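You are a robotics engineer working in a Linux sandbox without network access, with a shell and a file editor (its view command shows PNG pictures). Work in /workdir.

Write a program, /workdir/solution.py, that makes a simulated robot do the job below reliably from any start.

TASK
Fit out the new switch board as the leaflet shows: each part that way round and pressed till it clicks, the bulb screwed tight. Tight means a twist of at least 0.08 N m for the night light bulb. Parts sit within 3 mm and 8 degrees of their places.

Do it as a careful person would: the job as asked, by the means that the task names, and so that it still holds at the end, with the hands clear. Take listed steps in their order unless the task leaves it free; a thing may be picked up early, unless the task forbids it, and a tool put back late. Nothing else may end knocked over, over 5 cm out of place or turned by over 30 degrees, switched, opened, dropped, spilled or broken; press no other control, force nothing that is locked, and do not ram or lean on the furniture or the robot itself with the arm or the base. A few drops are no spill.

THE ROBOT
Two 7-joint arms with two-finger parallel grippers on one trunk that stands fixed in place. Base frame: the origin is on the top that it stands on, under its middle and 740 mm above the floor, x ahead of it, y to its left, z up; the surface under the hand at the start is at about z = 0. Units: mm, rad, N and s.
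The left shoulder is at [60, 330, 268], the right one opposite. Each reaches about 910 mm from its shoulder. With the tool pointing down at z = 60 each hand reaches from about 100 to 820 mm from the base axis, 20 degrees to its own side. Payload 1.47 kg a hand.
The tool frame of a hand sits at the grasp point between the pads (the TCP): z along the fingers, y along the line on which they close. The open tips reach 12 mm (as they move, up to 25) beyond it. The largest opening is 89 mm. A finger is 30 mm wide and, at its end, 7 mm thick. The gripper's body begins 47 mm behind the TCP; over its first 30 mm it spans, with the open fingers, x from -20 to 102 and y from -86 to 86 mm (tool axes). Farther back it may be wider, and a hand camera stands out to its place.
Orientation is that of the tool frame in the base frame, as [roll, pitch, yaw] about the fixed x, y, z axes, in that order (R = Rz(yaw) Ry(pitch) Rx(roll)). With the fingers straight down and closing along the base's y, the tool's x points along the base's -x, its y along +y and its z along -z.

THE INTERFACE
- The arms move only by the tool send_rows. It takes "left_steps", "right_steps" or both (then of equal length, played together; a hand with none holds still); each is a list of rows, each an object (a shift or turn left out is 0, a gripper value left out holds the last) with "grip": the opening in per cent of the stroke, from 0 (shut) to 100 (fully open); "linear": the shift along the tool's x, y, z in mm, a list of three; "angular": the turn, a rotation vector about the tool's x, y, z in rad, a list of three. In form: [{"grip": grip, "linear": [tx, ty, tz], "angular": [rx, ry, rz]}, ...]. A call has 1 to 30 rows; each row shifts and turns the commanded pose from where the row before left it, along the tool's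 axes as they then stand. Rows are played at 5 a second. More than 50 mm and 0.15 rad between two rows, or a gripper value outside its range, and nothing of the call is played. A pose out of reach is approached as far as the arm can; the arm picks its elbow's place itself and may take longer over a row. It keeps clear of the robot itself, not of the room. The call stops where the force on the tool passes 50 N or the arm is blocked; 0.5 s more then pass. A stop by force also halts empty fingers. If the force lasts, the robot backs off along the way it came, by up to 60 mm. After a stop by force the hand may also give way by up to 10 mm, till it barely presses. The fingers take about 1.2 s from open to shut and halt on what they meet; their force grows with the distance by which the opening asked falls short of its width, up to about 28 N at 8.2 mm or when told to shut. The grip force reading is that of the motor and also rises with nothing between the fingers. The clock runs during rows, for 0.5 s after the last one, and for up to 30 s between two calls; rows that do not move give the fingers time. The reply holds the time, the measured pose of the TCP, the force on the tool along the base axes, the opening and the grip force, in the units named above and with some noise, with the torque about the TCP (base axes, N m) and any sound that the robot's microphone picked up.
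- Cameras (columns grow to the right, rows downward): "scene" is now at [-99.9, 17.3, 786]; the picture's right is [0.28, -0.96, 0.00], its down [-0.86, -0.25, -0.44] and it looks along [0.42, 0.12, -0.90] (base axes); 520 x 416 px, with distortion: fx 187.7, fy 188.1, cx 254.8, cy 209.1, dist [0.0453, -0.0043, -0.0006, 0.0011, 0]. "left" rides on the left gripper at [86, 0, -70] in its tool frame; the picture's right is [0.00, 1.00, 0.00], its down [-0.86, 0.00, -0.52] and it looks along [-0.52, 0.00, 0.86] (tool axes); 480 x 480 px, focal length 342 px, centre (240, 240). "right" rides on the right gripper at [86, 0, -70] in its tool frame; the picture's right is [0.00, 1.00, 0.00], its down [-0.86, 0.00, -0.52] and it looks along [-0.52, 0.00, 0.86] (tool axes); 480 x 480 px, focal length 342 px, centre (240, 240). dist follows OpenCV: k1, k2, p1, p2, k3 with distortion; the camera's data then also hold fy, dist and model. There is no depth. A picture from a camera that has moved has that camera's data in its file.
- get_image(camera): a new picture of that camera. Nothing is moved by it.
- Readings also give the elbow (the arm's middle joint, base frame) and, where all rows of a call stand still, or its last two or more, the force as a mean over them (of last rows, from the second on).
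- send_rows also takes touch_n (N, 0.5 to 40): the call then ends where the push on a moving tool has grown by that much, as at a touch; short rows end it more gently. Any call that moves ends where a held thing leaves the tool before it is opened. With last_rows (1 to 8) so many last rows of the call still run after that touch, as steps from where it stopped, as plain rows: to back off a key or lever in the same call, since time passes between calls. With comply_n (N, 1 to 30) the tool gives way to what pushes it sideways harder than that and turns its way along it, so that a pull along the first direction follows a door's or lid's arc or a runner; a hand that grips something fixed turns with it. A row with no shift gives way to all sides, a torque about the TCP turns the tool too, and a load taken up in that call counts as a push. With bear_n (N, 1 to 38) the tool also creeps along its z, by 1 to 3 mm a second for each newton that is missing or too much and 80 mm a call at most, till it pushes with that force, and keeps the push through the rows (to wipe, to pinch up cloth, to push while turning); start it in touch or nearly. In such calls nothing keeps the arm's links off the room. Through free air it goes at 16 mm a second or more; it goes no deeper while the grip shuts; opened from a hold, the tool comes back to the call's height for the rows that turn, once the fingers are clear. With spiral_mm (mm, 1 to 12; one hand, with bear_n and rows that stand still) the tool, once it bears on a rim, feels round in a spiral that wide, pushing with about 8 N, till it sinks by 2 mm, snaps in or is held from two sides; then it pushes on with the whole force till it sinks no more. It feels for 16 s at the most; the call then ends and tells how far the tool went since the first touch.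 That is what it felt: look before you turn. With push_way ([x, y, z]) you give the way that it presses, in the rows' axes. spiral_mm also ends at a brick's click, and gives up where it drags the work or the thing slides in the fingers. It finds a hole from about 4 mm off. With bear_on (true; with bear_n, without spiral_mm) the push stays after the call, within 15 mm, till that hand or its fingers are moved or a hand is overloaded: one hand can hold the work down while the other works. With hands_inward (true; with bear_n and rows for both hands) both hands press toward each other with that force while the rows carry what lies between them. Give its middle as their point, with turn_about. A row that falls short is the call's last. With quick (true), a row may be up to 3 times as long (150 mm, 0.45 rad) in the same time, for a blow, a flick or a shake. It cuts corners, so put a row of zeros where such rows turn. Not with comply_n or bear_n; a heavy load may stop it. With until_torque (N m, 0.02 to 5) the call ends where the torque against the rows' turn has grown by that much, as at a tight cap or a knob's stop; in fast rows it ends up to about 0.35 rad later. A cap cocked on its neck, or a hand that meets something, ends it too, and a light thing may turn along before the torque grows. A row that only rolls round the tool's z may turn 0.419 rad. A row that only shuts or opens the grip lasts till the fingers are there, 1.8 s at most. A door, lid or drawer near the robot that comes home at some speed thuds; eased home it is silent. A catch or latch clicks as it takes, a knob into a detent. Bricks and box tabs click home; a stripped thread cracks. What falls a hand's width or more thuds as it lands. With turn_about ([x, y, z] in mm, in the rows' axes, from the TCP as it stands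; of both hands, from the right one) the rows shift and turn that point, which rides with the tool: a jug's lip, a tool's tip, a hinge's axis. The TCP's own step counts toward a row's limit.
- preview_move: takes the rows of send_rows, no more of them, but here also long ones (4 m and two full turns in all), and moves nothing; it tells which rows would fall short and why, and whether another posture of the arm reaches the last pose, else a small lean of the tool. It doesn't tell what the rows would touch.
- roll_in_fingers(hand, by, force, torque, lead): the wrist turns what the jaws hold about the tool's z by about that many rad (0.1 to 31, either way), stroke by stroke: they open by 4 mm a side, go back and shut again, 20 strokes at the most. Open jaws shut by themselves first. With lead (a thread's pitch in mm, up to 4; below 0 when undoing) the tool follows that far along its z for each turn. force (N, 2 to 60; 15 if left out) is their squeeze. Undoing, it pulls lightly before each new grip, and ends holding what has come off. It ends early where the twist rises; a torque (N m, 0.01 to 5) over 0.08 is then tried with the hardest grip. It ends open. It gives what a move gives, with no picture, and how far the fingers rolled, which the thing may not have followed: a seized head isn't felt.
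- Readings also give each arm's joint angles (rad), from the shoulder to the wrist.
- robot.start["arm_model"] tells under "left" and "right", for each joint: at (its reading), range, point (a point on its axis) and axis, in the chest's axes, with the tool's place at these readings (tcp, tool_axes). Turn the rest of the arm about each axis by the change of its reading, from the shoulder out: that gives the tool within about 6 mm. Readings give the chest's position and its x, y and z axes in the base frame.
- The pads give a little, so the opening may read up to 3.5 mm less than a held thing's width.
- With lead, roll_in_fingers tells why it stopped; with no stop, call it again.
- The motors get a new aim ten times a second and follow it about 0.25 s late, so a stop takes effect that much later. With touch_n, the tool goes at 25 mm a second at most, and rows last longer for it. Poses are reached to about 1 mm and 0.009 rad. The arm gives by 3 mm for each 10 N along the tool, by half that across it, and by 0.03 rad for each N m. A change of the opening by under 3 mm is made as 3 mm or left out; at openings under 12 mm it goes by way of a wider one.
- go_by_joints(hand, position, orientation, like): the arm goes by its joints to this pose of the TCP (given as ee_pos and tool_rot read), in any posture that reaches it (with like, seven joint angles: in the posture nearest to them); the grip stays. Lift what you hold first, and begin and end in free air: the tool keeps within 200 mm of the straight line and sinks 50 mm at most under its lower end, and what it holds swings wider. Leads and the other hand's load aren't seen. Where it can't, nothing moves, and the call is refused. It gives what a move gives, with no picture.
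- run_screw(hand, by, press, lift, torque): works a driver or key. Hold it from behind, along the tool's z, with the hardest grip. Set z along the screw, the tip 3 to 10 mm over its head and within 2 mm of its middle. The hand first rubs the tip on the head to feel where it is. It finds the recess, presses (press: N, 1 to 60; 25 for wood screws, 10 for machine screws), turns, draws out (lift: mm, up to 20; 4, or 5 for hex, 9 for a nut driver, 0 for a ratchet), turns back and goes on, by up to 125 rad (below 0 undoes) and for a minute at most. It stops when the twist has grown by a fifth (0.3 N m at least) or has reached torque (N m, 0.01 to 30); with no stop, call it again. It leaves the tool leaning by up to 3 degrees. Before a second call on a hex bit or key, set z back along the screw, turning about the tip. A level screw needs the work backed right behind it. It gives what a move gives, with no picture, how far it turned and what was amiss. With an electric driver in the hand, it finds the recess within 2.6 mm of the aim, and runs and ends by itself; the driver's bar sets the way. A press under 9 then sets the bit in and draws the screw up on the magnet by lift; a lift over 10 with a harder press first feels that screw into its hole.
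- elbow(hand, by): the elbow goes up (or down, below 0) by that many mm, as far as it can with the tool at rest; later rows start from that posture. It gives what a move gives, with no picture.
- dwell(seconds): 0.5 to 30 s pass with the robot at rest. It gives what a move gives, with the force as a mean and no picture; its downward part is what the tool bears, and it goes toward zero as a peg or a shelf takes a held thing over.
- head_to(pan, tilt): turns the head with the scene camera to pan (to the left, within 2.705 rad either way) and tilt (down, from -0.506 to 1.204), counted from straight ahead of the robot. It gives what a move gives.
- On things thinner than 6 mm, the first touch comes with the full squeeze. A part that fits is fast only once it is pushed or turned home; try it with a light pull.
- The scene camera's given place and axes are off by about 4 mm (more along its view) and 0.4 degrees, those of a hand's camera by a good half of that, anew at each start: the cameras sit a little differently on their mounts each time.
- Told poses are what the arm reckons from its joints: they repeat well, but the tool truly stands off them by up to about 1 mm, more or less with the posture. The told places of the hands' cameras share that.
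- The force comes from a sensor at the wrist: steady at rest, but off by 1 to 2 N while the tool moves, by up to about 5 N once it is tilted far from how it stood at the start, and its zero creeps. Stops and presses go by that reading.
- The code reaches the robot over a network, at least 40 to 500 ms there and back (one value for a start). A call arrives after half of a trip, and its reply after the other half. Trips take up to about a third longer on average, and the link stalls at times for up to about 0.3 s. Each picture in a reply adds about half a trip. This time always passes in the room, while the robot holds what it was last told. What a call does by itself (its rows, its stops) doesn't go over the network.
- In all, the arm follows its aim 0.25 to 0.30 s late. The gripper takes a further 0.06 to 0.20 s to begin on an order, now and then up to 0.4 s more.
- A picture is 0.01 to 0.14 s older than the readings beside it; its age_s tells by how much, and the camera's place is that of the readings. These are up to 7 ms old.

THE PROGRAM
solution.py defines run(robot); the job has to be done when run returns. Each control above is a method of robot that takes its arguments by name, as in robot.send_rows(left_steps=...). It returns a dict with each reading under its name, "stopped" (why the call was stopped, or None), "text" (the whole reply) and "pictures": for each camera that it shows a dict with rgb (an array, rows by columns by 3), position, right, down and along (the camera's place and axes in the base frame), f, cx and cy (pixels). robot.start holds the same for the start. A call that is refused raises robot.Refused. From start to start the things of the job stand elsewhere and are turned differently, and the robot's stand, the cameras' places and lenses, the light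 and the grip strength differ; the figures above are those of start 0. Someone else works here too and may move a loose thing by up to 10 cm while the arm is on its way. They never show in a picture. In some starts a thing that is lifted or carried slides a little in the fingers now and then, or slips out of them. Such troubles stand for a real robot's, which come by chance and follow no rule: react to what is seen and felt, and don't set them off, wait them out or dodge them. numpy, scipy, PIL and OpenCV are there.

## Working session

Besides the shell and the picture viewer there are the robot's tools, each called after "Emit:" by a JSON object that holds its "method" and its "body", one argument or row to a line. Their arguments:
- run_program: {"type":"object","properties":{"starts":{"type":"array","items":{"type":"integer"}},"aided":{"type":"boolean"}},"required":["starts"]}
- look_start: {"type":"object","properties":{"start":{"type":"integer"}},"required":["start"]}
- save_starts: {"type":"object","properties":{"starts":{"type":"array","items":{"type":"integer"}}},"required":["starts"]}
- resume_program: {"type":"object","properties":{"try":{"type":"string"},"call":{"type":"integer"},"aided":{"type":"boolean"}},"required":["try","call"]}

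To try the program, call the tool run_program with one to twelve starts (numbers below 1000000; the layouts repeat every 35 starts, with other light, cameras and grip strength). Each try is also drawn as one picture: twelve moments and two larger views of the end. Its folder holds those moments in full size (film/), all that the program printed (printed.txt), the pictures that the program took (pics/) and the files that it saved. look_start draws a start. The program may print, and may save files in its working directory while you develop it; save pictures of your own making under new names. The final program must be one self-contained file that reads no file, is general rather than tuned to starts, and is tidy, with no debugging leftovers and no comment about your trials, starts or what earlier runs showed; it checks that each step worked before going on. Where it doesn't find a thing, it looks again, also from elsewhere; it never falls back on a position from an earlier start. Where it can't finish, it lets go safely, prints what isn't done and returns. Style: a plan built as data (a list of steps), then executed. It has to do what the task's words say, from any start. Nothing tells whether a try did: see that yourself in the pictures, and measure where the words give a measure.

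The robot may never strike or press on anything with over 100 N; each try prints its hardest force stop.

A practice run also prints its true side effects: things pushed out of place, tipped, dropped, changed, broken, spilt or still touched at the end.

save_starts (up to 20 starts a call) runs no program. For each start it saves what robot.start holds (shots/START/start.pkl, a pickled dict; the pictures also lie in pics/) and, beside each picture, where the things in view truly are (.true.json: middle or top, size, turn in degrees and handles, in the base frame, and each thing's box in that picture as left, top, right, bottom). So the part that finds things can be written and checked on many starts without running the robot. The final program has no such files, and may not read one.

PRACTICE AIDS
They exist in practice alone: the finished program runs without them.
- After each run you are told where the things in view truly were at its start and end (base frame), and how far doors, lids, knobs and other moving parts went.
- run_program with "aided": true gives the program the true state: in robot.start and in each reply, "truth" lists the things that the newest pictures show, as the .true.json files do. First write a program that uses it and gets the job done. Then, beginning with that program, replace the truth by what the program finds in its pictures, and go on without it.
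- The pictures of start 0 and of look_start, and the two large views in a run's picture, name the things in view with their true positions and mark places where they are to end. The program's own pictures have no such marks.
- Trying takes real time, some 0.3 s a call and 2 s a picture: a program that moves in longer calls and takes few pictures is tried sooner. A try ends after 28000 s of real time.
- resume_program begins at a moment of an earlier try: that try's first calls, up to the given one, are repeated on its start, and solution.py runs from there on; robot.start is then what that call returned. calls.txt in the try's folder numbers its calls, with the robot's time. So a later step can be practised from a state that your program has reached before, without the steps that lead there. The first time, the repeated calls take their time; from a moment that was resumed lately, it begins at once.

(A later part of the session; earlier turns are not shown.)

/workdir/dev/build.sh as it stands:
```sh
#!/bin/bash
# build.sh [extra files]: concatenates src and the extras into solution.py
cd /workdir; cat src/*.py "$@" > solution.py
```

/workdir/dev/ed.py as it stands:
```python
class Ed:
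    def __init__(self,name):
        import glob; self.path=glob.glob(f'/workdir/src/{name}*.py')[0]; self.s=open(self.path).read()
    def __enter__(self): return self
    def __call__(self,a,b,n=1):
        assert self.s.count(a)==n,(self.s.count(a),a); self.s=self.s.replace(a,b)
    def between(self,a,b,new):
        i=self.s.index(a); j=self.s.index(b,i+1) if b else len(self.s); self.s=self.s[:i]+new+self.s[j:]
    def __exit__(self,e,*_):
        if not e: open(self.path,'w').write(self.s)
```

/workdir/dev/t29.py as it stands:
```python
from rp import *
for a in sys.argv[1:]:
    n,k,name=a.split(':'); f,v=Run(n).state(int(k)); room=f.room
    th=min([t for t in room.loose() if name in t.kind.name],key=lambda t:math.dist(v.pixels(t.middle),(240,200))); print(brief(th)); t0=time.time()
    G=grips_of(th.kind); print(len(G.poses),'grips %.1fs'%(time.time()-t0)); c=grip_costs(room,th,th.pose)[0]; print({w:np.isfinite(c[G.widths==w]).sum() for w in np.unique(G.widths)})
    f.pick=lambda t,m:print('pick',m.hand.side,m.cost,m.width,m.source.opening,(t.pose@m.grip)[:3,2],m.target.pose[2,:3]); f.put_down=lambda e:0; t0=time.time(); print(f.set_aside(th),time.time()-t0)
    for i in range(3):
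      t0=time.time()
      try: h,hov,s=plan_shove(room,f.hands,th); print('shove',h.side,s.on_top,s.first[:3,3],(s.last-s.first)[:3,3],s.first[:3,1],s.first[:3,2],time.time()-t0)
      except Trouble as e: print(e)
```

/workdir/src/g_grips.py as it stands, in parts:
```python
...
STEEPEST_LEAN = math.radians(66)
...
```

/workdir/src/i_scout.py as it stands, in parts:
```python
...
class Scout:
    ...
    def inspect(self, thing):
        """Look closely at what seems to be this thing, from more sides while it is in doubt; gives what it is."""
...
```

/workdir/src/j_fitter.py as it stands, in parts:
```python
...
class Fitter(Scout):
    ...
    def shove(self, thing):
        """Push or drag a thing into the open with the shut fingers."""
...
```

```bash
cd /workdir/dev && cat > e_tmp.py <<'EOF'
from ed import Ed
with Ed('g_') as e:
    e('''def grip_costs(room, thing, pose, among=True):''', '''def lean_of(tools):
    return np.arccos(np.clip(-tools[:, 2, 2], -1, 1))


def grip_costs(room, thing, pose, among=True):''')
    e('''    lean = np.arccos(np.clip(-tools[:, 2, 2], -1, 1))
    costs,''', '''    lean = lean_of(tools)
    costs,''')
    e('''    among = at_source < min(np.sort(at_source)[min(4000 // len(goals), len(at_source) - 1)], 100)
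    for goal in goals:
''', '''    for goal in goals:
        lean = lean_of(goal @ grips.poses)
        guess = np.where(lean < STEEPEST_LEAN, at_source, math.inf)
        among = guess < min(np.sort(guess)[min(4000 // len(goals), len(guess) - 1)], 100)
''')
with Ed('j_') as e:
    e('''            self.shove(thing)
''', '''            self.shove(thing)
            self.inspect(thing)
''')
EOF
python3 e_tmp.py; python3 t29.py 37.2133:15:bulb | head -5; cd ..; dev/build.sh dev/wrap.py; cd dev; python3 sm.py 37 | cut -c1-220 | head -20
```

```text
night_light_bulb@[ 322.9 -117.7   38. ] up[0.0, 0.0, 1.0] yaw104 m0.88 z1.7
4562 grips 0.7s
{np.float64(12.0): np.int64(0), np.float64(24.0): np.int64(1052), np.float64(56.0): np.int64(0)}
pick right 5.263460916563457 24.0 38.0 [-0.49 -0.12 -0.87] [ 1.    0.   -0.03]
True 1.3756604194641113
# 037_start2130
   and the leaflet 20s p7  
  find the parts 26s p5  >sweep
   circuit breaker 87s p11  >set_aside [r 7.1 30/60] SLID3.7/2 touch [r 7.4 30/60] snap@30
  eft fuse carrier 43s p5  [r 6.6 60/30] snap@24
  ght fuse carrier 93s p9  >set_aside [r 4.6 15/15] [r 4.9 15/15] [r 10.5 30/60] [r 10.2 30/60] SLID1.7/3 snap@24
  ft switch module 42s p5 R1 [r 9.4 38/52] snap@30
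  ht switch module 75s p9  >set_aside [r 9.5 8/8] [r 9.8 38/52] SLID3.3/2 [r 9.2 38/52] snap@24
  he socket module 40s p5  [r 2.7 0/0] snap@24
  fan speed module 42s p5  [r 2.6 0/0] SLID2.0/0 snap@30
  t the face frame 82s p11  [r 4.1 8/8] STOP#276(stopped in row 2 (right hand): the held thing left) STOP#277(stopped (right hand): the held thing left the tool) !!the held thing left the tool; the commanded pose is now 
  e fan speed knob 54s p7  [r 2.2 0/0] >press touch snap@24 h-0.56
  night light bulb 174s p12  >set_aside [r 9.1 2/2] [r 4.5 32/60] touch [r 4.4 32/60] STOP#400(the twist at the wrist rose to the torque asked fo)
  check the board 3s p1  !!The switch board is fitted out.!!
# 037_start2131
   and the leaflet 21s p7  
  find the parts 42s p4  >sweep
   circuit breaker 48s p5  [l 7.3 52/38] snap@16
  eft fuse carrier 85s p9 R4 >set_aside [l 4.4 19/15] [l 14.9 60/30] [l 15.2 60/30] SLID2.7/4 snap@24
  ght fuse carrier 46s p5  [l 7.2 60/30] snap@24
```

Emit:
{"method": "run_program", "body": {
  "starts": [2133,3183,4233,3150,3151,3152,3153,3154,3155,3156,3157,3158],
  "aided": true
}}

```text
start 2133: the program ran to its end; ended at 753 s after 372 calls; force stops 0; side effects: none; picture: runs/038_start2133/film.png
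truly, at the start (base frame, mm): small circuit breaker middle [209.0, -74.0, 17.0], turned 131.0 degrees; fuse carrier middle [99.0, 146.0, 10.0], turned -130.0 degrees; fuse carrier middle [336.0, 80.0, 10.0], turned -93.0 degrees; switch module middle [121.0, -201.0, 12.0], turned 40.0 degrees; switch module middle [13.0, -119.0, 12.0], turned -168.0 degrees; socket module middle [188.0, -258.0, 15.0], turned -47.0 degrees; fan speed module middle [281.0, -271.0, 21.0], turned -86.0 degrees; face frame middle [643.0, -301.0, 8.0], turned -42.0 degrees; fan speed knob middle [506.0, -334.0, 9.0], turned -144.0 degrees; night light bulb middle [323.0, -118.0, 38.0], turned 170.0 degrees; switch board leaflet middle [629.0, -11.0, 133.0], turned -53.0 degrees; parts block middle [240.0, 57.0, 12.0], turned -45.0 degrees
truly, at the end (base frame, mm): small circuit breaker middle [337.0, -104.0, 34.0], turned -45.0 degrees; fuse carrier middle [377.0, -142.0, 41.0], turned -45.0 degrees; fuse carrier middle [410.0, -176.0, 41.0], turned -45.0 degrees; switch module middle [283.0, -163.0, 27.0], turned -45.0 degrees; switch module middle [312.0, -192.0, 28.0], turned -45.0 degrees; socket module middle [352.0, -231.0, 26.0], turned -45.0 degrees; fan speed module middle [398.0, -278.0, 31.0], turned -45.0 degrees; face frame middle [343.0, -223.0, 30.0], turned -45.0 degrees; fan speed knob middle [398.0, -278.0, 49.0], turned -42.0 degrees; night light bulb middle [455.0, -221.0, 54.0], turned 111.0 degrees; parts block middle [240.0, 57.0, 12.0], turned -45.0 degrees; switch board leaflet middle [629.0, -11.0, 133.0], turned -53.0 degrees
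fit the left fuse carrier: the fingers did not close squarely on the fuse carrier
The switch board is fitted out.

start 3183: the program ran to its end; ended at 821 s after 374 calls; force stops 0; side effects: none; picture: runs/038_start3183/film.png
truly, at the start (base frame, mm): small circuit breaker middle [209.0, -74.0, 17.0], turned 131.0 degrees; fuse carrier middle [99.0, 146.0, 10.0], turned -130.0 degrees; fuse carrier middle [336.0, 80.0, 10.0], turned -93.0 degrees; switch module middle [121.0, -201.0, 12.0], turned 40.0 degrees; switch module middle [13.0, -119.0, 12.0], turned -168.0 degrees; socket module middle [188.0, -258.0, 15.0], turned -47.0 degrees; fan speed module middle [281.0, -271.0, 21.0], turned -86.0 degrees; face frame middle [643.0, -301.0, 8.0], turned -42.0 degrees; fan speed knob middle [506.0, -334.0, 9.0], turned -144.0 degrees; night light bulb middle [323.0, -118.0, 38.0], turned 170.0 degrees; switch board leaflet middle [629.0, -11.0, 133.0], turned -53.0 degrees; parts block middle [240.0, 57.0, 12.0], turned -45.0 degrees
truly, at the end (base frame, mm): small circuit breaker middle [337.0, -104.0, 34.0], turned -45.0 degrees; fuse carrier middle [410.0, -176.0, 41.0], turned -45.0 degrees; fuse carrier middle [377.0, -142.0, 41.0], turned -45.0 degrees; switch module middle [283.0, -163.0, 28.0], turned -45.0 degrees; switch module middle [313.0, -192.0, 27.0], turned -45.0 degrees; socket module middle [351.0, -231.0, 25.0], turned -45.0 degrees; fan speed module middle [398.0, -278.0, 31.0], turned -45.0 degrees; face frame middle [343.0, -223.0, 30.0], turned -45.0 degrees; fan speed knob middle [398.0, -278.0, 49.0], turned -44.0 degrees; night light bulb middle [455.0, -221.0, 54.0], turned 111.0 degrees;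 parts block middle [240.0, 57.0, 12.0], turned -45.0 degrees; switch board leaflet middle [629.0, -11.0, 133.0], turned -53.0 degrees
The switch board is fitted out.

start 4233: the program ran to its end; ended at 688 s after 370 calls; force stops 0; side effects: none; picture: runs/038_start4233/film.png
truly, at the start (base frame, mm): small circuit breaker middle [209.0, -74.0, 17.0], turned 131.0 degrees; fuse carrier middle [99.0, 146.0, 10.0], turned -130.0 degrees; fuse carrier middle [336.0, 80.0, 10.0], turned -93.0 degrees; switch module middle [121.0, -201.0, 12.0], turned 40.0 degrees; switch module middle [13.0, -119.0, 12.0], turned -168.0 degrees; socket module middle [188.0, -258.0, 15.0], turned -47.0 degrees; fan speed module middle [281.0, -271.0, 21.0], turned -86.0 degrees; face frame middle [643.0, -302.0, 8.0], turned -42.0 degrees; fan speed knob middle [506.0, -334.0, 9.0], turned -144.0 degrees; night light bulb middle [323.0, -118.0, 38.0], turned 170.0 degrees; switch board leaflet middle [629.0, -12.0, 133.0], turned -53.0 degrees; parts block middle [240.0, 57.0, 12.0], turned -45.0 degrees
truly, at the end (base frame, mm): small circuit breaker middle [337.0, -104.0, 34.0], turned -45.0 degrees; fuse carrier middle [410.0, -176.0, 41.0], turned -45.0 degrees; fuse carrier middle [377.0, -143.0, 41.0], turned -45.0 degrees; switch module middle [313.0, -193.0, 28.0], turned -45.0 degrees; switch module middle [283.0, -163.0, 28.0], turned -45.0 degrees; socket module middle [351.0, -231.0, 25.0], turned -45.0 degrees; fan speed module middle [398.0, -278.0, 31.0], turned -45.0 degrees; face frame middle [343.0, -223.0, 30.0], turned -45.0 degrees; fan speed knob middle [398.0, -278.0, 49.0], turned -43.0 degrees; night light bulb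 middle [455.0, -221.0, 54.0], turned 130.0 degrees; parts block middle [240.0, 57.0, 12.0], turned -45.0 degrees; switch board leaflet middle [629.0, -12.0, 133.0], turned -53.0 degrees
The switch board is fitted out.

start 3150: the program ran to its end; ended at 626 s after 337 calls; force stops 0; side effects: none; picture: runs/038_start3150/film.png
truly, at the start (base frame, mm): small circuit breaker middle [405.0, 500.0, 17.0], turned 24.0 degrees; fuse carrier middle [796.0, 228.0, 10.0], turned 7.0 degrees; fuse carrier middle [603.0, 409.0, 10.0], turned 157.0 degrees; switch module middle [433.0, 589.0, 12.0], turned 84.0 degrees; switch module middle [775.0, 397.0, 12.0], turned 176.0 degrees; socket module middle [316.0, 396.0, 15.0], turned 49.0 degrees; fan speed module middle [205.0, 65.0, 21.0], turned -40.0 degrees; face frame middle [59.0, -123.0, 8.0], turned -142.0 degrees; fan speed knob middle [274.0, 20.0, 9.0], turned 156.0 degrees; night light bulb middle [574.0, 459.0, 12.0], turned 66.0 degrees; switch board leaflet middle [519.0, -115.0, 133.0], turned -130.0 degrees
truly, at the end (base frame, mm): small circuit breaker middle [462.0, 228.0, 34.0], turned -135.0 degrees; fuse carrier middle [390.0, 156.0, 42.0], turned -135.0 degrees; fuse carrier middle [423.0, 189.0, 41.0], turned -135.0 degrees; switch module middle [373.0, 253.0, 28.0], turned -135.0 degrees; switch module middle [403.0, 283.0, 27.0], turned -135.0 degrees; socket module middle [334.0, 214.0, 25.0], turned 45.0 degrees; fan speed module middle [288.0, 168.0, 31.0], turned -135.0 degrees; face frame middle [343.0, 223.0, 30.0], turned -135.0 degrees; fan speed knob middle [288.0, 168.0, 49.0], turned -136.0 degrees; night light bulb middle [344.0, 111.0,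 54.0], turned 15.0 degrees; switch board leaflet middle [519.0, -115.0, 133.0], turned -130.0 degrees; parts block middle [686.0, 225.0, 12.0], turned -160.0 degrees
The switch board is fitted out.

start 3151: the program ran to its end; ended at 690 s after 342 calls; force stops 0; side effects: none; picture: runs/038_start3151/film.png
truly, at the start (base frame, mm): small circuit breaker middle [712.0, 334.0, 17.0], turned -154.0 degrees; fuse carrier middle [493.0, 363.0, 10.0], turned -162.0 degrees; fuse carrier middle [608.0, 348.0, 10.0], turned -41.0 degrees; switch module middle [416.0, 466.0, 12.0], turned -155.0 degrees; switch module middle [363.0, 385.0, 12.0], turned 120.0 degrees; socket module middle [400.0, 18.0, 15.0], turned -176.0 degrees; fan speed module middle [176.0, 204.0, 21.0], turned -85.0 degrees; face frame middle [246.0, -147.0, 8.0], turned 165.0 degrees; fan speed knob middle [134.0, 113.0, 9.0], turned -105.0 degrees; night light bulb middle [556.0, 316.0, 12.0], turned -124.0 degrees; switch board leaflet middle [638.0, 1.0, 133.0], turned -143.0 degrees; parts block middle [592.0, 418.0, 12.0], turned -134.0 degrees
truly, at the end (base frame, mm): small circuit breaker middle [462.0, 228.0, 34.0], turned -135.0 degrees; fuse carrier middle [423.0, 189.0, 41.0], turned -135.0 degrees; fuse carrier middle [390.0, 156.0, 41.0], turned -135.0 degrees; switch module middle [373.0, 253.0, 27.0], turned -135.0 degrees; switch module middle [403.0, 283.0, 28.0], turned -135.0 degrees; socket module middle [334.0, 214.0, 25.0], turned -135.0 degrees; fan speed module middle [288.0, 168.0, 31.0], turned -135.0 degrees; face frame middle [343.0, 223.0, 30.0], turned -135.0 degrees; fan speed knob middle [288.0, 168.0, 49.0], turned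 -133.0 degrees; night light bulb middle [344.0, 111.0, 54.0], turned -142.0 degrees; switch board leaflet middle [638.0, 1.0, 133.0], turned -143.0 degrees; parts block middle [592.0, 418.0, 12.0], turned -134.0 degrees
The switch board is fitted out.

start 3152: the program ran to its end; ended at 705 s after 356 calls; force stops 0; side effects: none; picture: runs/038_start3152/film.png
truly, at the start (base frame, mm): small circuit breaker middle [518.0, 144.0, 17.0], turned -107.0 degrees; fuse carrier middle [479.0, 470.0, 10.0], turned -61.0 degrees; fuse carrier middle [654.0, 261.0, 10.0], turned 58.0 degrees; switch module middle [585.0, 183.0, 12.0], turned 34.0 degrees; switch module middle [506.0, 369.0, 12.0], turned 65.0 degrees; socket module middle [76.0, -162.0, 15.0], turned -92.0 degrees; fan speed module middle [162.0, 17.0, 21.0], turned 8.0 degrees; face frame middle [268.0, -36.0, 8.0], turned -154.0 degrees; fan speed knob middle [95.0, 52.0, 9.0], turned -141.0 degrees; night light bulb middle [422.0, 400.0, 12.0], turned 76.0 degrees; switch board leaflet middle [626.0, -6.0, 133.0], turned -128.0 degrees; parts block middle [630.0, 337.0, 12.0], turned -131.0 degrees
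truly, at the end (base frame, mm): small circuit breaker middle [462.0, 228.0, 34.0], turned -135.0 degrees; fuse carrier middle [390.0, 156.0, 41.0], turned -135.0 degrees; fuse carrier middle [423.0, 189.0, 41.0], turned -135.0 degrees; switch module middle [373.0, 253.0, 27.0], turned -135.0 degrees; switch module middle [403.0, 283.0, 28.0], turned -135.0 degrees; socket module middle [334.0, 214.0, 26.0], turned 45.0 degrees; fan speed module middle [288.0, 168.0, 31.0], turned -135.0 degrees; face frame middle [343.0, 223.0, 30.0], turned -135.0 degrees; fan speed knob middle [288.0, 168.0, 49.0], turned -131.0 degrees; night light bulb middle [344.0, 111.0, 54.0], turned 69.0 degrees; switch board leaflet middle [626.0, -6.0, 133.0], turned -128.0 degrees; parts block middle [630.0, 337.0, 12.0], turned -131.0 degrees
fit the circuit breaker: the circuit breaker is not where it was
The switch board is fitted out.

start 3153: the program ran to its end; ended at 717 s after 322 calls; force stops 0; side effects: none; picture: runs/038_start3153/film.png
truly, at the start (base frame, mm): small circuit breaker middle [453.0, 372.0, 17.0], turned -28.0 degrees; fuse carrier middle [683.0, 269.0, 10.0], turned 168.0 degrees; fuse carrier middle [553.0, 152.0, 10.0], turned 5.0 degrees; switch module middle [517.0, 426.0, 12.0], turned -64.0 degrees; switch module middle [249.0, 271.0, 12.0], turned 94.0 degrees; socket module middle [350.0, 371.0, 15.0], turned -173.0 degrees; fan speed module middle [167.0, 104.0, 21.0], turned 138.0 degrees; face frame middle [193.0, -105.0, 8.0], turned 47.0 degrees; fan speed knob middle [425.0, 16.0, 9.0], turned -101.0 degrees; night light bulb middle [632.0, 536.0, 12.0], turned 7.0 degrees; switch board leaflet middle [612.0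, -25.0, 133.0], turned -134.0 degrees; parts block middle [622.0, 325.0, 12.0], turned -135.0 degrees
truly, at the end (base frame, mm): small circuit breaker middle [462.0, 228.0, 34.0], turned -135.0 degrees; fuse carrier middle [390.0, 156.0, 41.0], turned -135.0 degrees; fuse carrier middle [423.0, 189.0, 41.0], turned -135.0 degrees; switch module middle [403.0, 283.0, 27.0], turned -135.0 degrees; switch module middle [373.0, 253.0, 27.0], turned -135.0 degrees; socket module middle [334.0, 214.0, 25.0], turned -135.0 degrees; fan speed module middle [288.0, 168.0, 31.0], turned -135.0 degrees; face frame middle [343.0, 223.0, 30.0], turned -135.0 degrees; fan speed knob middle [288.0, 168.0, 49.0], turned -137.0 degrees; night light bulb middle [344.0, 111.0, 54.0], turned 9.0 degrees; switch board leaflet middle [612.0, -25.0, 133.0], turned -134.0 degrees; parts block middle [622.0, 325.0, 12.0], turned -135.0 degrees
The switch board is fitted out.

start 3154: the program ran to its end; ended at 685 s after 376 calls; force stops 0; side effects: none; picture: runs/038_start3154/film.png
truly, at the start (base frame, mm): small circuit breaker middle [256.0, 314.0, 17.0], turned -116.0 degrees; fuse carrier middle [477.0, 192.0, 27.0], turned 30.0 degrees; fuse carrier middle [528.0, 166.0, 10.0], turned -57.0 degrees; switch module middle [543.0, 557.0, 12.0], turned -21.0 degrees; switch module middle [581.0, 496.0, 12.0], turned -93.0 degrees; socket module middle [359.0, -171.0, 15.0], turned 50.0 degrees; fan speed module middle [176.0, 156.0, 21.0], turned -89.0 degrees; face frame middle [164.0, -44.0, 8.0], turned -105.0 degrees; fan speed knob middle [80.0, 168.0, 9.0], turned -14.0 degrees; night light bulb middle [737.0, 305.0, 12.0], turned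 88.0 degrees; switch board leaflet middle [622.0, -1.0, 133.0], turned -148.0 degrees; parts block middle [622.0, 325.0, 12.0], turned -135.0 degrees
truly, at the end (base frame, mm): small circuit breaker middle [462.0, 228.0, 34.0], turned -135.0 degrees; fuse carrier middle [390.0, 156.0, 41.0], turned -135.0 degrees; fuse carrier middle [423.0, 189.0, 41.0], turned 45.0 degrees; switch module middle [373.0, 253.0, 27.0], turned -135.0 degrees; switch module middle [403.0, 283.0, 27.0], turned -135.0 degrees; socket module middle [334.0, 214.0, 25.0], turned 45.0 degrees; fan speed module middle [288.0, 168.0, 31.0], turned -135.0 degrees; face frame middle [343.0, 223.0, 30.0], turned -135.0 degrees; fan speed knob middle [288.0, 168.0, 49.0], turned -135.0 degrees; night light bulb middle [344.0, 111.0, 54.0], turned -88.0 degrees; switch board leaflet middle [622.0, -1.0, 133.0], turned -148.0 degrees; parts block middle [622.0, 325.0, 12.0], turned -135.0 degrees
The switch board is fitted out.

start 3155: the program ran to its end; ended at 602 s after 324 calls; force stops 0; side effects: none; picture: runs/038_start3155/film.png
truly, at the start (base frame, mm): small circuit breaker middle [533.0, 474.0, 17.0], turned -111.0 degrees; fuse carrier middle [238.0, 292.0, 10.0], turned 93.0 degrees; fuse carrier middle [571.0, 234.0, 10.0], turned -21.0 degrees; switch module middle [391.0, 342.0, 12.0], turned 133.0 degrees; switch module middle [632.0, 492.0, 12.0], turned -174.0 degrees; socket module middle [479.0, 167.0, 15.0], turned 105.0 degrees; fan speed module middle [159.0, 73.0, 21.0], turned 77.0 degrees; face frame middle [157.0, -72.0, 8.0], turned -135.0 degrees; fan speed knob middle [230.0, -104.0, 9.0], turned 82.0 degrees; night light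 bulb middle [334.0, 405.0, 12.0], turned 91.0 degrees; switch board leaflet middle [508.0, -71.0, 133.0], turned -129.0 degrees; parts block middle [552.0, 325.0, 12.0], turned -135.0 degrees
truly, at the end (base frame, mm): small circuit breaker middle [391.0, 228.0, 34.0], turned -135.0 degrees; fuse carrier middle [319.0, 156.0, 41.0], turned -135.0 degrees; fuse carrier middle [353.0, 189.0, 42.0], turned 45.0 degrees; switch module middle [332.0, 283.0, 27.0], turned -135.0 degrees; switch module middle [303.0, 253.0, 27.0], turned -135.0 degrees; socket module middle [264.0, 214.0, 26.0], turned 45.0 degrees; fan speed module middle [217.0, 168.0, 31.0], turned -135.0 degrees; face frame middle [272.0, 223.0, 30.0], turned -135.0 degrees; fan speed knob middle [217.0, 168.0, 49.0], turned -132.0 degrees; night light bulb middle [274.0, 111.0, 54.0], turned 9.0 degrees; switch board leaflet middle [508.0, -71.0, 133.0], turned -129.0 degrees; parts block middle [552.0, 325.0, 12.0], turned -135.0 degrees
The switch board is fitted out.

start 3156: the program ran to its end; ended at 678 s after 347 calls; force stops 0; side effects: none; picture: runs/038_start3156/film.png
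truly, at the start (base frame, mm): small circuit breaker middle [647.0, 545.0, 17.0], turned 163.0 degrees; fuse carrier middle [418.0, 419.0, 10.0], turned -163.0 degrees; fuse carrier middle [716.0, 397.0, 10.0], turned -105.0 degrees; switch module middle [502.0, 97.0, 12.0], turned -90.0 degrees; switch module middle [571.0, 447.0, 12.0], turned -135.0 degrees; socket module middle [180.0, 125.0, 15.0], turned -103.0 degrees; fan speed module middle [214.0, 220.0, 21.0], turned 0.0 degrees; face frame middle [243.0, -202.0, 8.0], turned 118.0 degrees; fan speed knob middle [453.0, 29.0, 9.0], turned -143.0 degrees; night light bulb middle [516.0, 177.0, 12.0], turned 23.0 degrees; switch board leaflet middle [590.0, -45.0, 133.0], turned -139.0 degrees
truly, at the end (base frame, mm): small circuit breaker middle [462.0, 228.0, 34.0], turned -135.0 degrees; fuse carrier middle [390.0, 156.0, 41.0], turned -135.0 degrees; fuse carrier middle [423.0, 189.0, 41.0], turned -135.0 degrees; switch module middle [403.0, 283.0, 27.0], turned -135.0 degrees; switch module middle [373.0, 253.0, 27.0], turned -135.0 degrees; socket module middle [334.0, 214.0, 25.0], turned 45.0 degrees; fan speed module middle [288.0, 168.0, 31.0], turned -135.0 degrees; face frame middle [343.0, 223.0, 30.0], turned -135.0 degrees; fan speed knob middle [288.0, 168.0, 49.0], turned -133.0 degrees; night light bulb middle [344.0, 111.0, 54.0], turned -118.0 degrees; switch board leaflet middle [590.0, -45.0, 133.0], turned -139.0 degrees; parts block middle [622.0, 325.0, 12.0], turned -135.0 degrees
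The switch board is fitted out.

start 3157: the program ran to its end; ended at 1243 s after 469 calls; force stops 0; side effects: none; picture: runs/038_start3157/film.png
truly, at the start (base frame, mm): small circuit breaker middle [175.0, 322.0, 17.0], turned -5.0 degrees; fuse carrier middle [595.0, 285.0, 10.0], turned -151.0 degrees; fuse carrier middle [386.0, 127.0, 10.0], turned 122.0 degrees; switch module middle [251.0, -54.0, 12.0], turned -94.0 degrees; switch module middle [479.0, 382.0, 12.0], turned 98.0 degrees; socket module middle [-52.0, 225.0, 15.0], turned 138.0 degrees; fan speed module middle [338.0, 41.0, 21.0], turned 101.0 degrees; face frame middle [-80.0, -198.0, 8.0], turned -12.0 degrees; fan speed knob middle [154.0, -159.0, 9.0], turned 156.0 degrees; night light bulb middle [309.0, 264.0, 12.0], turned 98.0 degrees; switch board leaflet middle [521.0, -4.0, 133.0], turned -130.0 degrees; parts block middle [489.0, 256.0, 12.0], turned -143.0 degrees
truly, at the end (base frame, mm): small circuit breaker middle [320.0, 158.0, 34.0], turned -135.0 degrees; fuse carrier middle [248.0, 85.0, 41.0], turned -135.0 degrees; fuse carrier middle [282.0, 118.0, 41.0], turned -135.0 degrees; switch module middle [232.0, 182.0, 28.0], turned -135.0 degrees; switch module middle [261.0, 212.0, 27.0], turned -135.0 degrees; socket module middle [193.0, 143.0, 25.0], turned -135.0 degrees; fan speed module middle [146.0, 97.0, 31.0], turned -135.0 degrees; face frame middle [202.0, 152.0, 30.0], turned -135.0 degrees; fan speed knob middle [146.0, 97.0, 49.0], turned -137.0 degrees; night light bulb middle [203.0, 40.0, 54.0], turned 13.0 degrees; switch board leaflet middle [521.0, -4.0, 133.0], turned -130.0 degrees; parts block middle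 [489.0, 256.0, 12.0], turned -143.0 degrees
fit the face frame: there is no clear way for the right arm
fit the face frame: there is no clear way for the right arm
The switch board is fitted out.

start 3158: the program ran to its end; ended at 828 s after 389 calls; force stops 0; side effects: none; picture: runs/038_start3158/film.png
truly, at the start (base frame, mm): small circuit breaker middle [531.0, 491.0, 17.0], turned 163.0 degrees; fuse carrier middle [624.0, 352.0, 10.0], turned 14.0 degrees; fuse carrier middle [534.0, 119.0, 10.0], turned -56.0 degrees; switch module middle [448.0, 341.0, 12.0], turned -32.0 degrees; switch module middle [326.0, -11.0, 12.0], turned -38.0 degrees; socket module middle [143.0, -110.0, 15.0], turned 123.0 degrees; fan speed module middle [269.0, -92.0, 21.0], turned 102.0 degrees; night light bulb middle [485.0, 439.0, 12.0], turned 100.0 degrees; switch board leaflet middle [495.0, -157.0, 133.0], turned -133.0 degrees; parts block middle [552.0, 255.0, 12.0], turned -135.0 degrees
truly, at the end (base frame, mm): small circuit breaker middle [391.0, 158.0, 34.0], turned -135.0 degrees; fuse carrier middle [319.0, 85.0, 41.0], turned -135.0 degrees; fuse carrier middle [352.0, 119.0, 41.0], turned -135.0 degrees; switch module middle [303.0, 182.0, 27.0], turned -135.0 degrees; switch module middle [332.0, 212.0, 27.0], turned -135.0 degrees; socket module middle [264.0, 144.0, 25.0], turned 45.0 degrees; fan speed module middle [217.0, 97.0, 31.0], turned -135.0 degrees; face frame middle [272.0, 152.0, 30.0], turned -135.0 degrees; fan speed knob middle [217.0, 97.0, 49.0], turned -135.0 degrees; night light bulb middle [274.0, 40.0, 54.0], turned 26.0 degrees; switch board leaflet middle [495.0, -157.0, 133.0], turned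 -133.0 degrees; parts block middle [552.0, 255.0, 12.0], turned -135.0 degrees
The switch board is fitted out.
```

```bash
cd /workdir && cat dev/build.sh && ls src dev && awk 'length>120' src/*.py && wc -l src/*.py
```

```text
#!/bin/bash
# build.sh [extra files]: concatenates src and the extras into solution.py
cd /workdir; cat src/*.py "$@" > solution.py
dev:
ba.py
base0.py
bl.pkl
boards.pkl
build.sh
drop.py
e1.py
e_tmp.py
ed.py
ends.py
exp1.py
exp2.py
exp3.py
exp4.py
exp5.py
exp6.py
expbase.py
final_024.py
kin0.py
lg.sh
lib.py
mont.py
o1.txt
o2.txt
only.py
rp.py
sheet.py
short.sh
sm.py
src_023
t1.py
t10.py
t11.py
t12.py
t13.py
t14.py
t15.py
t16.py
t17.py
t18.py
t19.py
t2.py
t20.py
t21.py
t22.py
t23.py
t24.py
t25.py
t26.py
t27.py
t28.py
t29.py
t3.py
t30.py
t31.py
t32.py
t33.py
t34.py
t35.py
t36.py
t37.py
t38.py
t39.py
t4.py
t40.py
t41.py
t42.py
t43.py
t44.py
t45.py
t46.py
t5.py
t6.py
t7.py
t8.py
t9.py
util.py
wrap.py

src:
a_head.py
b_shapes.py
c_vision.py
d_arm.py
e_room.py
f_hand.py
g_grips.py
h_seeing.py
i_scout.py
j_fitter.py
k_plan.py
   101 src/a_head.py
   351 src/b_shapes.py
   340 src/c_vision.py
   113 src/d_arm.py
   137 src/e_room.py
   317 src/f_hand.py
   216 src/g_grips.py
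   206 src/h_seeing.py
   214 src/i_scout.py
   399 src/j_fitter.py
    56 src/k_plan.py
  2450 total
```

```bash
cd /workdir && dev/build.sh && sed -n 1,420p solution.py
```

```text
"""Fit out the switch board as its leaflet shows.

The job is the list PLAN at the end of this file. Things are found by fitting models of their
shapes to the pictures of the hand cameras; grips and arm postures are chosen against a model of
the room; every part is pressed home by feel and then checked by eye.

Lengths are in mm, angles in rad, forces in N. A pose is a 4 x 4 matrix.
"""
import functools
import itertools
import math
from dataclasses import dataclass

import cv2
import numpy as np
from scipy import ndimage
from scipy.spatial import ConvexHull
from scipy.spatial.transform import Rotation


# ---------------------------------------------------------------------------- poses

X, Y, Z = np.eye(3)
CHANCE = np.random.default_rng()


class Trouble(Exception):
    """A step did not come out as it should."""


def unit(v):
    v = np.asarray(v, float)
    return v / np.maximum(np.linalg.norm(v, axis=-1, keepdims=True), 1e-9)


def shift(x=0.0, y=0.0, z=0.0):
    T = np.eye(4)
    T[:3, 3] = x, y, z
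    return T


def turn(vector):
    T = np.eye(4)
    T[:3, :3] = cv2.Rodrigues(np.asarray(vector, float))[0]
    return T


def axes(y, z, origin=(0, 0, 0)):
    """The pose with this z axis whose y axis is nearest to the given one."""
    z = unit(z)
    y = unit(y - z * np.dot(y, z))
    T = shift(*origin)
    T[:3, :3] = np.column_stack([np.cross(y, z), y, z])
    return T


def inverse(T):
    out = np.eye(4)
    out[:3, :3] = T[:3, :3].T
    out[:3, 3] = -T[:3, 3] @ T[:3, :3]
    return out


def carry(T, points):
    return np.asarray(points, float) @ T[:3, :3].T + T[:3, 3]


def nudge(twist):
    """The pose of a shift and a rotation vector, six numbers in all."""
    return shift(*twist[:3]) @ turn(twist[3:6])


def about(point, vector):
    """A turn about a point."""
    return shift(*point) @ turn(vector) @ shift(*-np.asarray(point))


def levelled(T, point):
    """The pose without its tilt; the given point of its own frame stays where it is."""
    return shift(*carry(T, point)) @ turn(Z * math.atan2(T[1, 0], T[0, 0])) @ shift(*-np.asarray(point))


def rotation_vector(T):
    return Rotation.from_matrix(T[..., :3, :3]).as_rotvec()


def gap(A, B):
    """Distance and angle between two poses."""
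    cosine = (np.sum(A[:3, :3] * B[:3, :3]) - 1) / 2
    return float(np.linalg.norm(A[:3, 3] - B[:3, 3])), math.acos(np.clip(cosine, -1, 1))


def cheapest(options):
    """Of tuples that begin with a cost, the one that costs least."""
    return min(options, key=lambda option: option[0])


def heading(angle):
    return np.array([math.cos(angle), math.sin(angle), 0.0])


# ---------------------------------------------------------------------------- shapes

COLOURS = ("any", "white", "white side", "grey", "grey side", "black", "black side",
           "red", "brown", "brass", "blue", "beige", "spot")


def oblong(width, length, z, x=0.0, y=0.0):
    return np.array([[x + i * width / 2, y + j * length / 2, z]
                     for i, j in ((-1, -1), (1, -1), (1, 1), (-1, 1))])


def ring(radius, z, x=0.0, y=0.0, corners=20):
    return np.array([[x, y, z] + radius * heading(2 * np.pi * k / corners) for k in range(corners)])


def slab(width, length, low, high, x=0.0, y=0.0, foot=0.0, top=0.0):
    """Corners of a box whose lower and upper rims may be chamfered."""
    levels = ((foot, low), (0, low + foot), (0, high - 2 * top), (top, high))
    return np.vstack([oblong(width - 2 * cut, length - 2 * cut, z, x, y) for cut, z in levels])


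def lathe(profile, x=0.0, y=0.0, corners=20):
    return np.vstack([ring(radius, z, x, y, corners) for radius, z in profile])


def along(a, b, pitch):
    """Points spread over a line, its direction, and the length that each point stands for."""
    length = np.linalg.norm(b - a)
    count = max(1, round(length / pitch))
    return a + (b - a) * ((np.arange(count) + 0.5) / count)[:, None], unit(b - a), length / count


class Shape:
    """Convex solids with flat marks on them, sampled along their edges and over their faces."""

    def __init__(self, solids, marks=(), pitch=3.0):
        solids = [(colour, np.unique(points, axis=0)) for colour, points in solids]
        self.patches = solids + list(marks)
        hulls = [ConvexHull(points) for _, points in solids]
        planes = [np.unique(hull.equations.round(4), axis=0) for hull in hulls]
        self.planes = np.vstack(planes)
        self.first_planes = np.cumsum([0] + [len(p) for p in planes[:-1]])
        self.corners = np.vstack([hull.points for hull in hulls])
        self.middle = (self.corners.min(0) + self.corners.max(0)) / 2
        self.half = self.corners.max(0) - self.middle
        self.radius = np.linalg.norm(self.corners - self.middle, axis=1).max()
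        self.lows = np.array([hull.min_bound for hull in hulls])
        self.highs = np.array([hull.max_bound for hull in hulls])
        marks = [(colour, p, unit(np.cross(p[1] - p[0], p[2] - p[1]))) for colour, p in marks]
        self._sample_edges(hulls, marks, pitch)
        self._sample_faces([colour for colour, _ in solids], hulls, marks, 2.2 * pitch)

    def _sample_edges(self, hulls, marks, pitch):
        lines = [(a, b, normal, normal, False) for _, polygon, normal in marks
                 for a, b in zip(polygon, np.roll(polygon, -1, 0))]
        for hull in hulls:
            normals, turned = hull.equations[:, :3], len(hull.points) > 16
            for (i, k), j in np.ndenumerate(hull.neighbors):
                if i < j and normals[i] @ normals[j] < 0.9999:
                    ends = hull.points[np.delete(hull.simplices[i], k)]
                    lines.append((*ends, normals[i], normals[j], turned and normals[i] @ normals[j] > 0.78))
        samples = []
        for a, b, *faces in lines:
            points, way, length = along(a, b, pitch)
            samples += [(point, way, length, *faces) for point in points]
        self.edge, self.way, self.length, self.one, self.other, self.rounded = map(np.array, zip(*samples))
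        self.drawn = np.sum(self.one * self.other, 1) > 0.99995

    def _sample_faces(self, colours, hulls, marks, pitch):
        samples = []
        for colour, hull in zip(colours, hulls):
            a, b, c = hull.points[hull.simplices].transpose(1, 0, 2)
            areas = np.cumsum(np.linalg.norm(np.cross(b - a, c - a), axis=1)) / 2
            k = np.arange(max(12, int(areas[-1] / pitch ** 2))) + 0.5
            face = np.searchsorted(areas, k / len(k) * areas[-1])
            u, v = np.sqrt(k * 0.7549 % 1)[:, None], (k * 0.5698 % 1)[:, None]
            points = a[face] * (1 - u) + u * (b[face] * (1 - v) + c[face] * v)
            bare = np.ones(len(k), bool)
            for _, polygon, normal in marks:
                inward = np.cross(normal, unit(np.roll(polygon, -1, 0) - polygon))
                inside = (np.einsum("nki,ki->nk", points[:, None] - polygon, inward) > -1).all(1)
                bare &= ~(inside & (abs((points - polygon[0]) @ normal) < 0.5))
            samples += [(p, n, areas[-1] / len(k), COLOURS.index(colour))
                        for p, n in zip(points[bare], hull.equations[face[bare], :3])]
        for colour, polygon, normal in marks:
            area = np.cross(polygon, np.roll(polygon, -1, 0)).sum(0) @ normal / 2
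            points = (polygon[::max(1, len(polygon) // 4)] + 2 * polygon.mean(0)) / 3
            samples += [(p, normal, area / len(points), COLOURS.index(colour)) for p in points]
        self.face, self.normal, self.area, self.colour = map(np.array, zip(*samples))

    def distance(self, points):
        """How far the points lie outside the solids, at the least."""
        to_planes = np.maximum.reduceat(points @ self.planes[:, :3].T + self.planes[:, 3], self.first_planes, 1)
        to_boxes = np.linalg.norm(points[:, None] - np.clip(points[:, None], self.lows, self.highs), axis=-1)
        return np.where(to_boxes > 0, np.maximum(to_planes, to_boxes), to_planes).min(1)

    def meets(self, points, eye, grow):
        """At what share of the way from the eye to each point the solids, grown by so much, are met."""
        normals, offsets = self.planes[:, :3], self.planes[:, 3] - grow
        at_eye, slope = normals @ eye + offsets, (points - eye) @ normals.T
        crossing = -at_eye / np.where(slope == 0, -1e-9, slope)
        enter = np.maximum.reduceat(np.where(slope <= 0, crossing, 0), self.first_planes, 1).clip(0)
        leave = np.minimum.reduceat(np.where(slope > 0, crossing, 1), self.first_planes, 1)
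        return np.where(enter < np.minimum(leave, 1), enter, math.inf).min(1)

    def hides(self, points, eye, grow):
        return self.meets(points, eye, grow) < 1

    def facing(self, points, eye, grow):
        """How squarely the eye sees the faces, grown by so much, on which these points lie."""
        planes = abs(points @ self.planes[:, :3].T + self.planes[:, 3] - grow).argmin(1)
        return np.sum(unit(eye - points) * self.planes[planes, :3], 1)

    def edges_seen(self, eye):
        """Indices of the edge samples that show from the eye, and how much each of them counts."""
        sight = eye - self.edge
        one, other = np.sum(sight * self.one, 1) > 0, np.sum(sight * self.other, 1) > 0
        outline = one != other
        seen = np.flatnonzero(outline | (one & ~self.rounded))
        seen = seen[~self.hides(self.edge[seen], eye, -0.3)]
        return seen, self.length[seen] * np.where(outline | self.drawn, 1.0, 0.4)[seen]

    def faces_seen(self, eye):
        """Indices of the face samples that show from the eye, and their apparent areas."""
        facing = np.sum(unit(eye - self.face) * self.normal, 1)
        seen = np.flatnonzero(facing > 0.1)
        seen = seen[~self.hides(self.face[seen], eye, -0.3)]
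        return seen, self.area[seen] * facing[seen]


class Outline:
    """Points of edges that always show, and their directions; it stands in for a Shape without colours."""

    def __init__(self, edge, way):
        self.edge, self.way = np.array(edge), np.array(way)
        self.middle = self.edge.mean(0)

    def edges_seen(self, _eye):
        return np.arange(len(self.edge)), np.ones(len(self.edge))


UPRIGHT = np.eye(4)
ON_SIDE = turn(-Y * np.pi / 2)
ON_OTHER_SIDE = turn(Y * np.pi / 2)
ON_END = turn(X * np.pi / 2)
ON_OTHER_END = turn(-X * np.pi / 2)
UPSIDE_DOWN = turn(Y * np.pi)


@dataclass(eq=False)
class Kind:
    """A sort of thing. Its axes are those of the board once it is fitted."""
    name: str
    shape: Shape
    rests: tuple = (UPRIGHT,)       # the ways in which it usually lies
    odd_rests: tuple = ()           # other ways in which it can lie
    repeats: int = 1                # it looks the same so many times in a turn about z; 0: round
    body: tuple = ()                # where it may be gripped: width, length, lowest and highest z
    stub: tuple = ()                # the same for a thinner place that will do at a pinch
    is_round: bool = False
    floors: tuple = ()              # the heights at which other things can rest on it
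    count: int = 1                  # how many there are
    entry: float = 12.0             # how deep it goes into its seat
    push: float = 30.0              # how hard it may be pushed while it is gripped
    press: tuple = ()               # for a press with the finger tips: where, their line, their opening


def socket_marks():
    return [("spot", ring(2.8, 30, x, y, 8)) for x in (-9.5, 9.5) for y in (-4, 4)]


def dial_marks():
    dots = zip((40, 0, -40, -140, 180, 140), (0.8, 1.0, 1.2, 1.4, 1.6, 1.8))
    pointer = np.array([[-3.8, 17.6, 30], [0, 13.5, 30], [3.8, 17.6, 30]])
    return [("red", pointer)] + [("spot", ring(radius, 30, *18 * heading(np.radians(angle))[:2], 6))
                                 for angle, radius in dots]


def on_rocker(points):
    return points + np.outer(32.7 + 0.1 * points[:, 1], Z)


def on_leaflet(points):
    return carry(shift(0, -97, 4) @ turn(X * np.radians(60)), points)


BOARD_TOP = 22.0
POCKET_FLOOR = 10.0
BACK_ROW, FRONT_ROW = 37.5, -42.5
MODULE_WIDTHS = {-85: 24, -43: 24, 12: 46, 78: 46}

BOARD = Kind("board", Shape(
    [("beige", slab(250, 165, 0, BOARD_TOP)),
     ("black", lathe([(19, 22), (19, 24)], 78, BACK_ROW)),
     ("black", lathe([(14, 24), (14, 40)], 78, BACK_ROW))]
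    + [("white", slab(24, 54, BOARD_TOP, 36, x, BACK_ROW)) for x in (-33, 14)]
    + [("beige", slab(22, 24, 0, 3, x)) for x in (-136, 136)],
    [("spot", oblong(34.8, 56.8, BOARD_TOP, -88, BACK_ROW)), ("any", ring(6.3, 40, 78, BACK_ROW, 12))]
    + [("spot", oblong(width + 0.8, 40.8, BOARD_TOP, x, FRONT_ROW)) for x, width in MODULE_WIDTHS.items()]
    + [("spot", oblong(6.4, 6.4, 36, x, BACK_ROW + y)) for x in (-33, 14) for y in (-14, 14)],
    pitch=6.0), floors=(POCKET_FLOOR, BOARD_TOP, 36, 42))
LEAFLET = Kind("leaflet", Shape(
    [("any", np.vstack([on_leaflet(oblong(420, 300, 0, 0, 150)), oblong(420, 192, 0)]))],
    [("any", on_leaflet(oblong(400, 87, 0, 0, 137.5))), ("any", on_leaflet(oblong(200, 174, 0, 0, 181))),
     ("beige", on_leaflet(oblong(103, 39, 0, 101, 59))), ("brown", on_leaflet(oblong(95, 24, 0, 101, 28))),
     ("beige", on_leaflet(carry(shift(-99, 49) @ turn(-Z * 0.27), oblong(96, 52, 0)))),
     ("beige", on_leaflet(carry(shift(-151, 224) @ turn(-Z * 0.27), oblong(78, 42, 0))))],
    pitch=15.0))
BLOCK = Kind("parts block", Shape([("brown", slab(170, 80, 0, 24))], pitch=6.0), repeats=2, floors=(12, 24))
BREAKER = Kind("circuit breaker", Shape(
    [("black", slab(34, 56, 0, 38, foot=2, top=1.5)), ("red", slab(11, 8, 38, 47, 0, -12))],
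    [("white", oblong(27, 18, 38, 0, 14))]),
    rests=(ON_SIDE,), odd_rests=(UPRIGHT, ON_OTHER_SIDE, ON_END, ON_OTHER_END, turn(X * 2.86)),
    body=(34, 56, 0, 38), press=((0, 3, 38), Y, 0))
FUSE = Kind("fuse carrier", Shape(
    [("white", slab(20, 47.7, 0, 22, top=2))]
    + [("brass", lathe([(1.4, -12), (2.5, -10.5), (2.5, 0)], 0, y, 12)) for y in (-14, 14)],
    [("blue", oblong(6, 29.3, 22))]),
    rests=(ON_SIDE, UPRIGHT), odd_rests=(ON_END, UPSIDE_DOWN, turn(-Y * 2.16)), repeats=2,
    body=(20, 48, 0, 22), count=2, press=((0, 0, 22), X, 0))
SWITCH = Kind("switch module", Shape(
    [("white", slab(24, 40, 0, 30, foot=2, top=1.5)),
     ("white", np.vstack([oblong(16, 29.6, 30), on_rocker(oblong(16, 29.6, 0))]))],
    [("red", on_rocker(oblong(10, 5, 0, 0, 10.5)))]),
    rests=(ON_SIDE,), odd_rests=(UPRIGHT, ON_OTHER_SIDE, ON_END, ON_OTHER_END, UPSIDE_DOWN),
    body=(24, 40, 0, 30), count=2, press=((0, -7, 32.4), Y, 0))
SOCKET = Kind("socket module", Shape([("white", slab(46, 40, 0, 30, foot=2, top=1.5))], socket_marks()),
              odd_rests=(ON_SIDE, ON_END, UPSIDE_DOWN), repeats=2,
              body=(46, 40, 0, 30), press=((0, 0, 30), Y, 0))
FAN = Kind("fan speed module", Shape(
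    [("grey", slab(46, 40, 0, 30, foot=2, top=1.5)),
     ("any", lathe([(3, 30), (3, 40), (2.2, 41)], corners=12))],
    dial_marks()),
    odd_rests=(ON_SIDE, ON_OTHER_SIDE, ON_END, ON_OTHER_END), body=(46, 40, 0, 30), press=((0, 0, 30), Y, 16))
FRAME = Kind("face frame", Shape(
    [("brown", slab(226, 56, 0, 15))],
    [("any", oblong(width + 1.2, 41.2, 15, x)) for x, width in MODULE_WIDTHS.items()], pitch=5.0),
    odd_rests=(ON_END, ON_OTHER_END), body=(226, 56, 0, 15), entry=18.0, press=((-21, 0, 15), X, 0))
KNOB = Kind("fan speed knob", Shape(
    [("black", lathe([(12.8, 0), (12.8, 14.5), (11, 17)]))], [("white", oblong(2.6, 9, 17, 0, 6.6))]),
    odd_rests=(ON_SIDE, UPSIDE_DOWN), body=(25, 25, 0, 17), is_round=True, entry=10.0, push=16.0,
    press=((0, 0, 17), Y, 0))
POINTER = Outline(*zip(*[((x, y, 17.2), Y) for x in (-1.3, 1.3) for y in np.linspace(2.8, 10.4, 12)]))
BULB = Kind("night light bulb", Shape(
    [("red", lathe([(7, 15.7), (12, 26), (11.5, 42), (3, 56)], corners=16)),
     ("any", lathe([(4, 0), (6, 2), (6, 15.7)], corners=12))]),
    rests=(turn(-Y * 1.605), UPRIGHT), repeats=0, body=(24, 24, 25, 43), stub=(12, 12, 1, 11),
    is_round=True, entry=5.0, push=4.0)
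PARTS = (BREAKER, FUSE, SWITCH, SOCKET, FAN, FRAME, KNOB, BULB)


@dataclass(eq=False)
class Thing:
    kind: Kind
    pose: np.ndarray
    zoom: float = 0.0               # pixels to the mm of the best look at it
    match: float = 0.0              # how well it matched then, up to 1
    seat: np.ndarray = None         # its pose on the board, once it has been set in

    @property
    def middle(self):
        return carry(self.pose, self.kind.shape.middle)

    @property
    def bottom(self):
        return carry(self.pose, self.kind.shape.corners)[:, 2].min()

    def hides(self, points, eye, grow=1.0):
        back = inverse(self.pose)
        return self.kind.shape.hides(carry(back, points), carry(back, eye), grow)


def usual_rests(kind):
    return kind.rests


def all_rests(kind):
    return kind.rests + kind.odd_rests


def leaning_rests(kind):
    """The ways in which a thing may lean on another."""
    angles = np.radians((-12, -6, 6, 12) if kind is FRAME else np.arange(0, 360, 22.5))
    return [rest @ turn(axis * angle) for rest, axis in ((UPRIGHT, X), (UPRIGHT, Y), (ON_SIDE, Z)) for angle in angles]


def lies_flat(thing):
    """Whether a thing lies on the bench in one of the ways in which it can lie by itself."""
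    return thing.bottom < 3 and any(thing.pose[2, :3] @ rest[2, :3] > 0.999 for rest in all_rests(thing.kind))


def lying(kind, rest, place, yaw):
    """The pose of a thing that lies on the bench in the given way, with its middle over a place."""
    T = turn(Z * yaw) @ rest
    middle = carry(T, kind.shape.middle)
    return shift(place[0] - middle[0], place[1] - middle[1], -carry(T, kind.shape.corners)[:, 2].min()) @ T


# ---------------------------------------------------------------------------- the gripper's shape

STROKE = 88.8
PAD_WIDTH, PAD_LENGTH, PAD_THICKNESS = 31.0, 40.0, 6.4
CAMERA = axes(-X, (-0.5172, 0, 0.8559), (85.7, 0, -69.75))      # where it is meant to sit on the tool


def tip_reach(opening):
    """How far the finger tips reach beyond the TCP; the fingers swing on 55 mm links."""
    return math.sqrt(55 ** 2 - (opening / 2 - 9) ** 2) - 29.8


def fingers(opening):
    """The fingers as the hand's own camera sees them."""
    tip, solids = tip_reach(opening), []
    for side in (-1, 1):
        inner = side * opening / 2
        solids += [slab(PAD_WIDTH, PAD_THICKNESS, tip - PAD_LENGTH, tip, 0, inner + side * PAD_THICKNESS / 2),
                   slab(17, 7, tip - PAD_LENGTH, tip - 8, 0, inner + side * 9.5),
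                   np.vstack([oblong(30, 16, tip - PAD_LENGTH, 0, inner + side * 10),
                              oblong(30, 38, tip - 72, 0, inner * 0.6 + side * 32)])]
```

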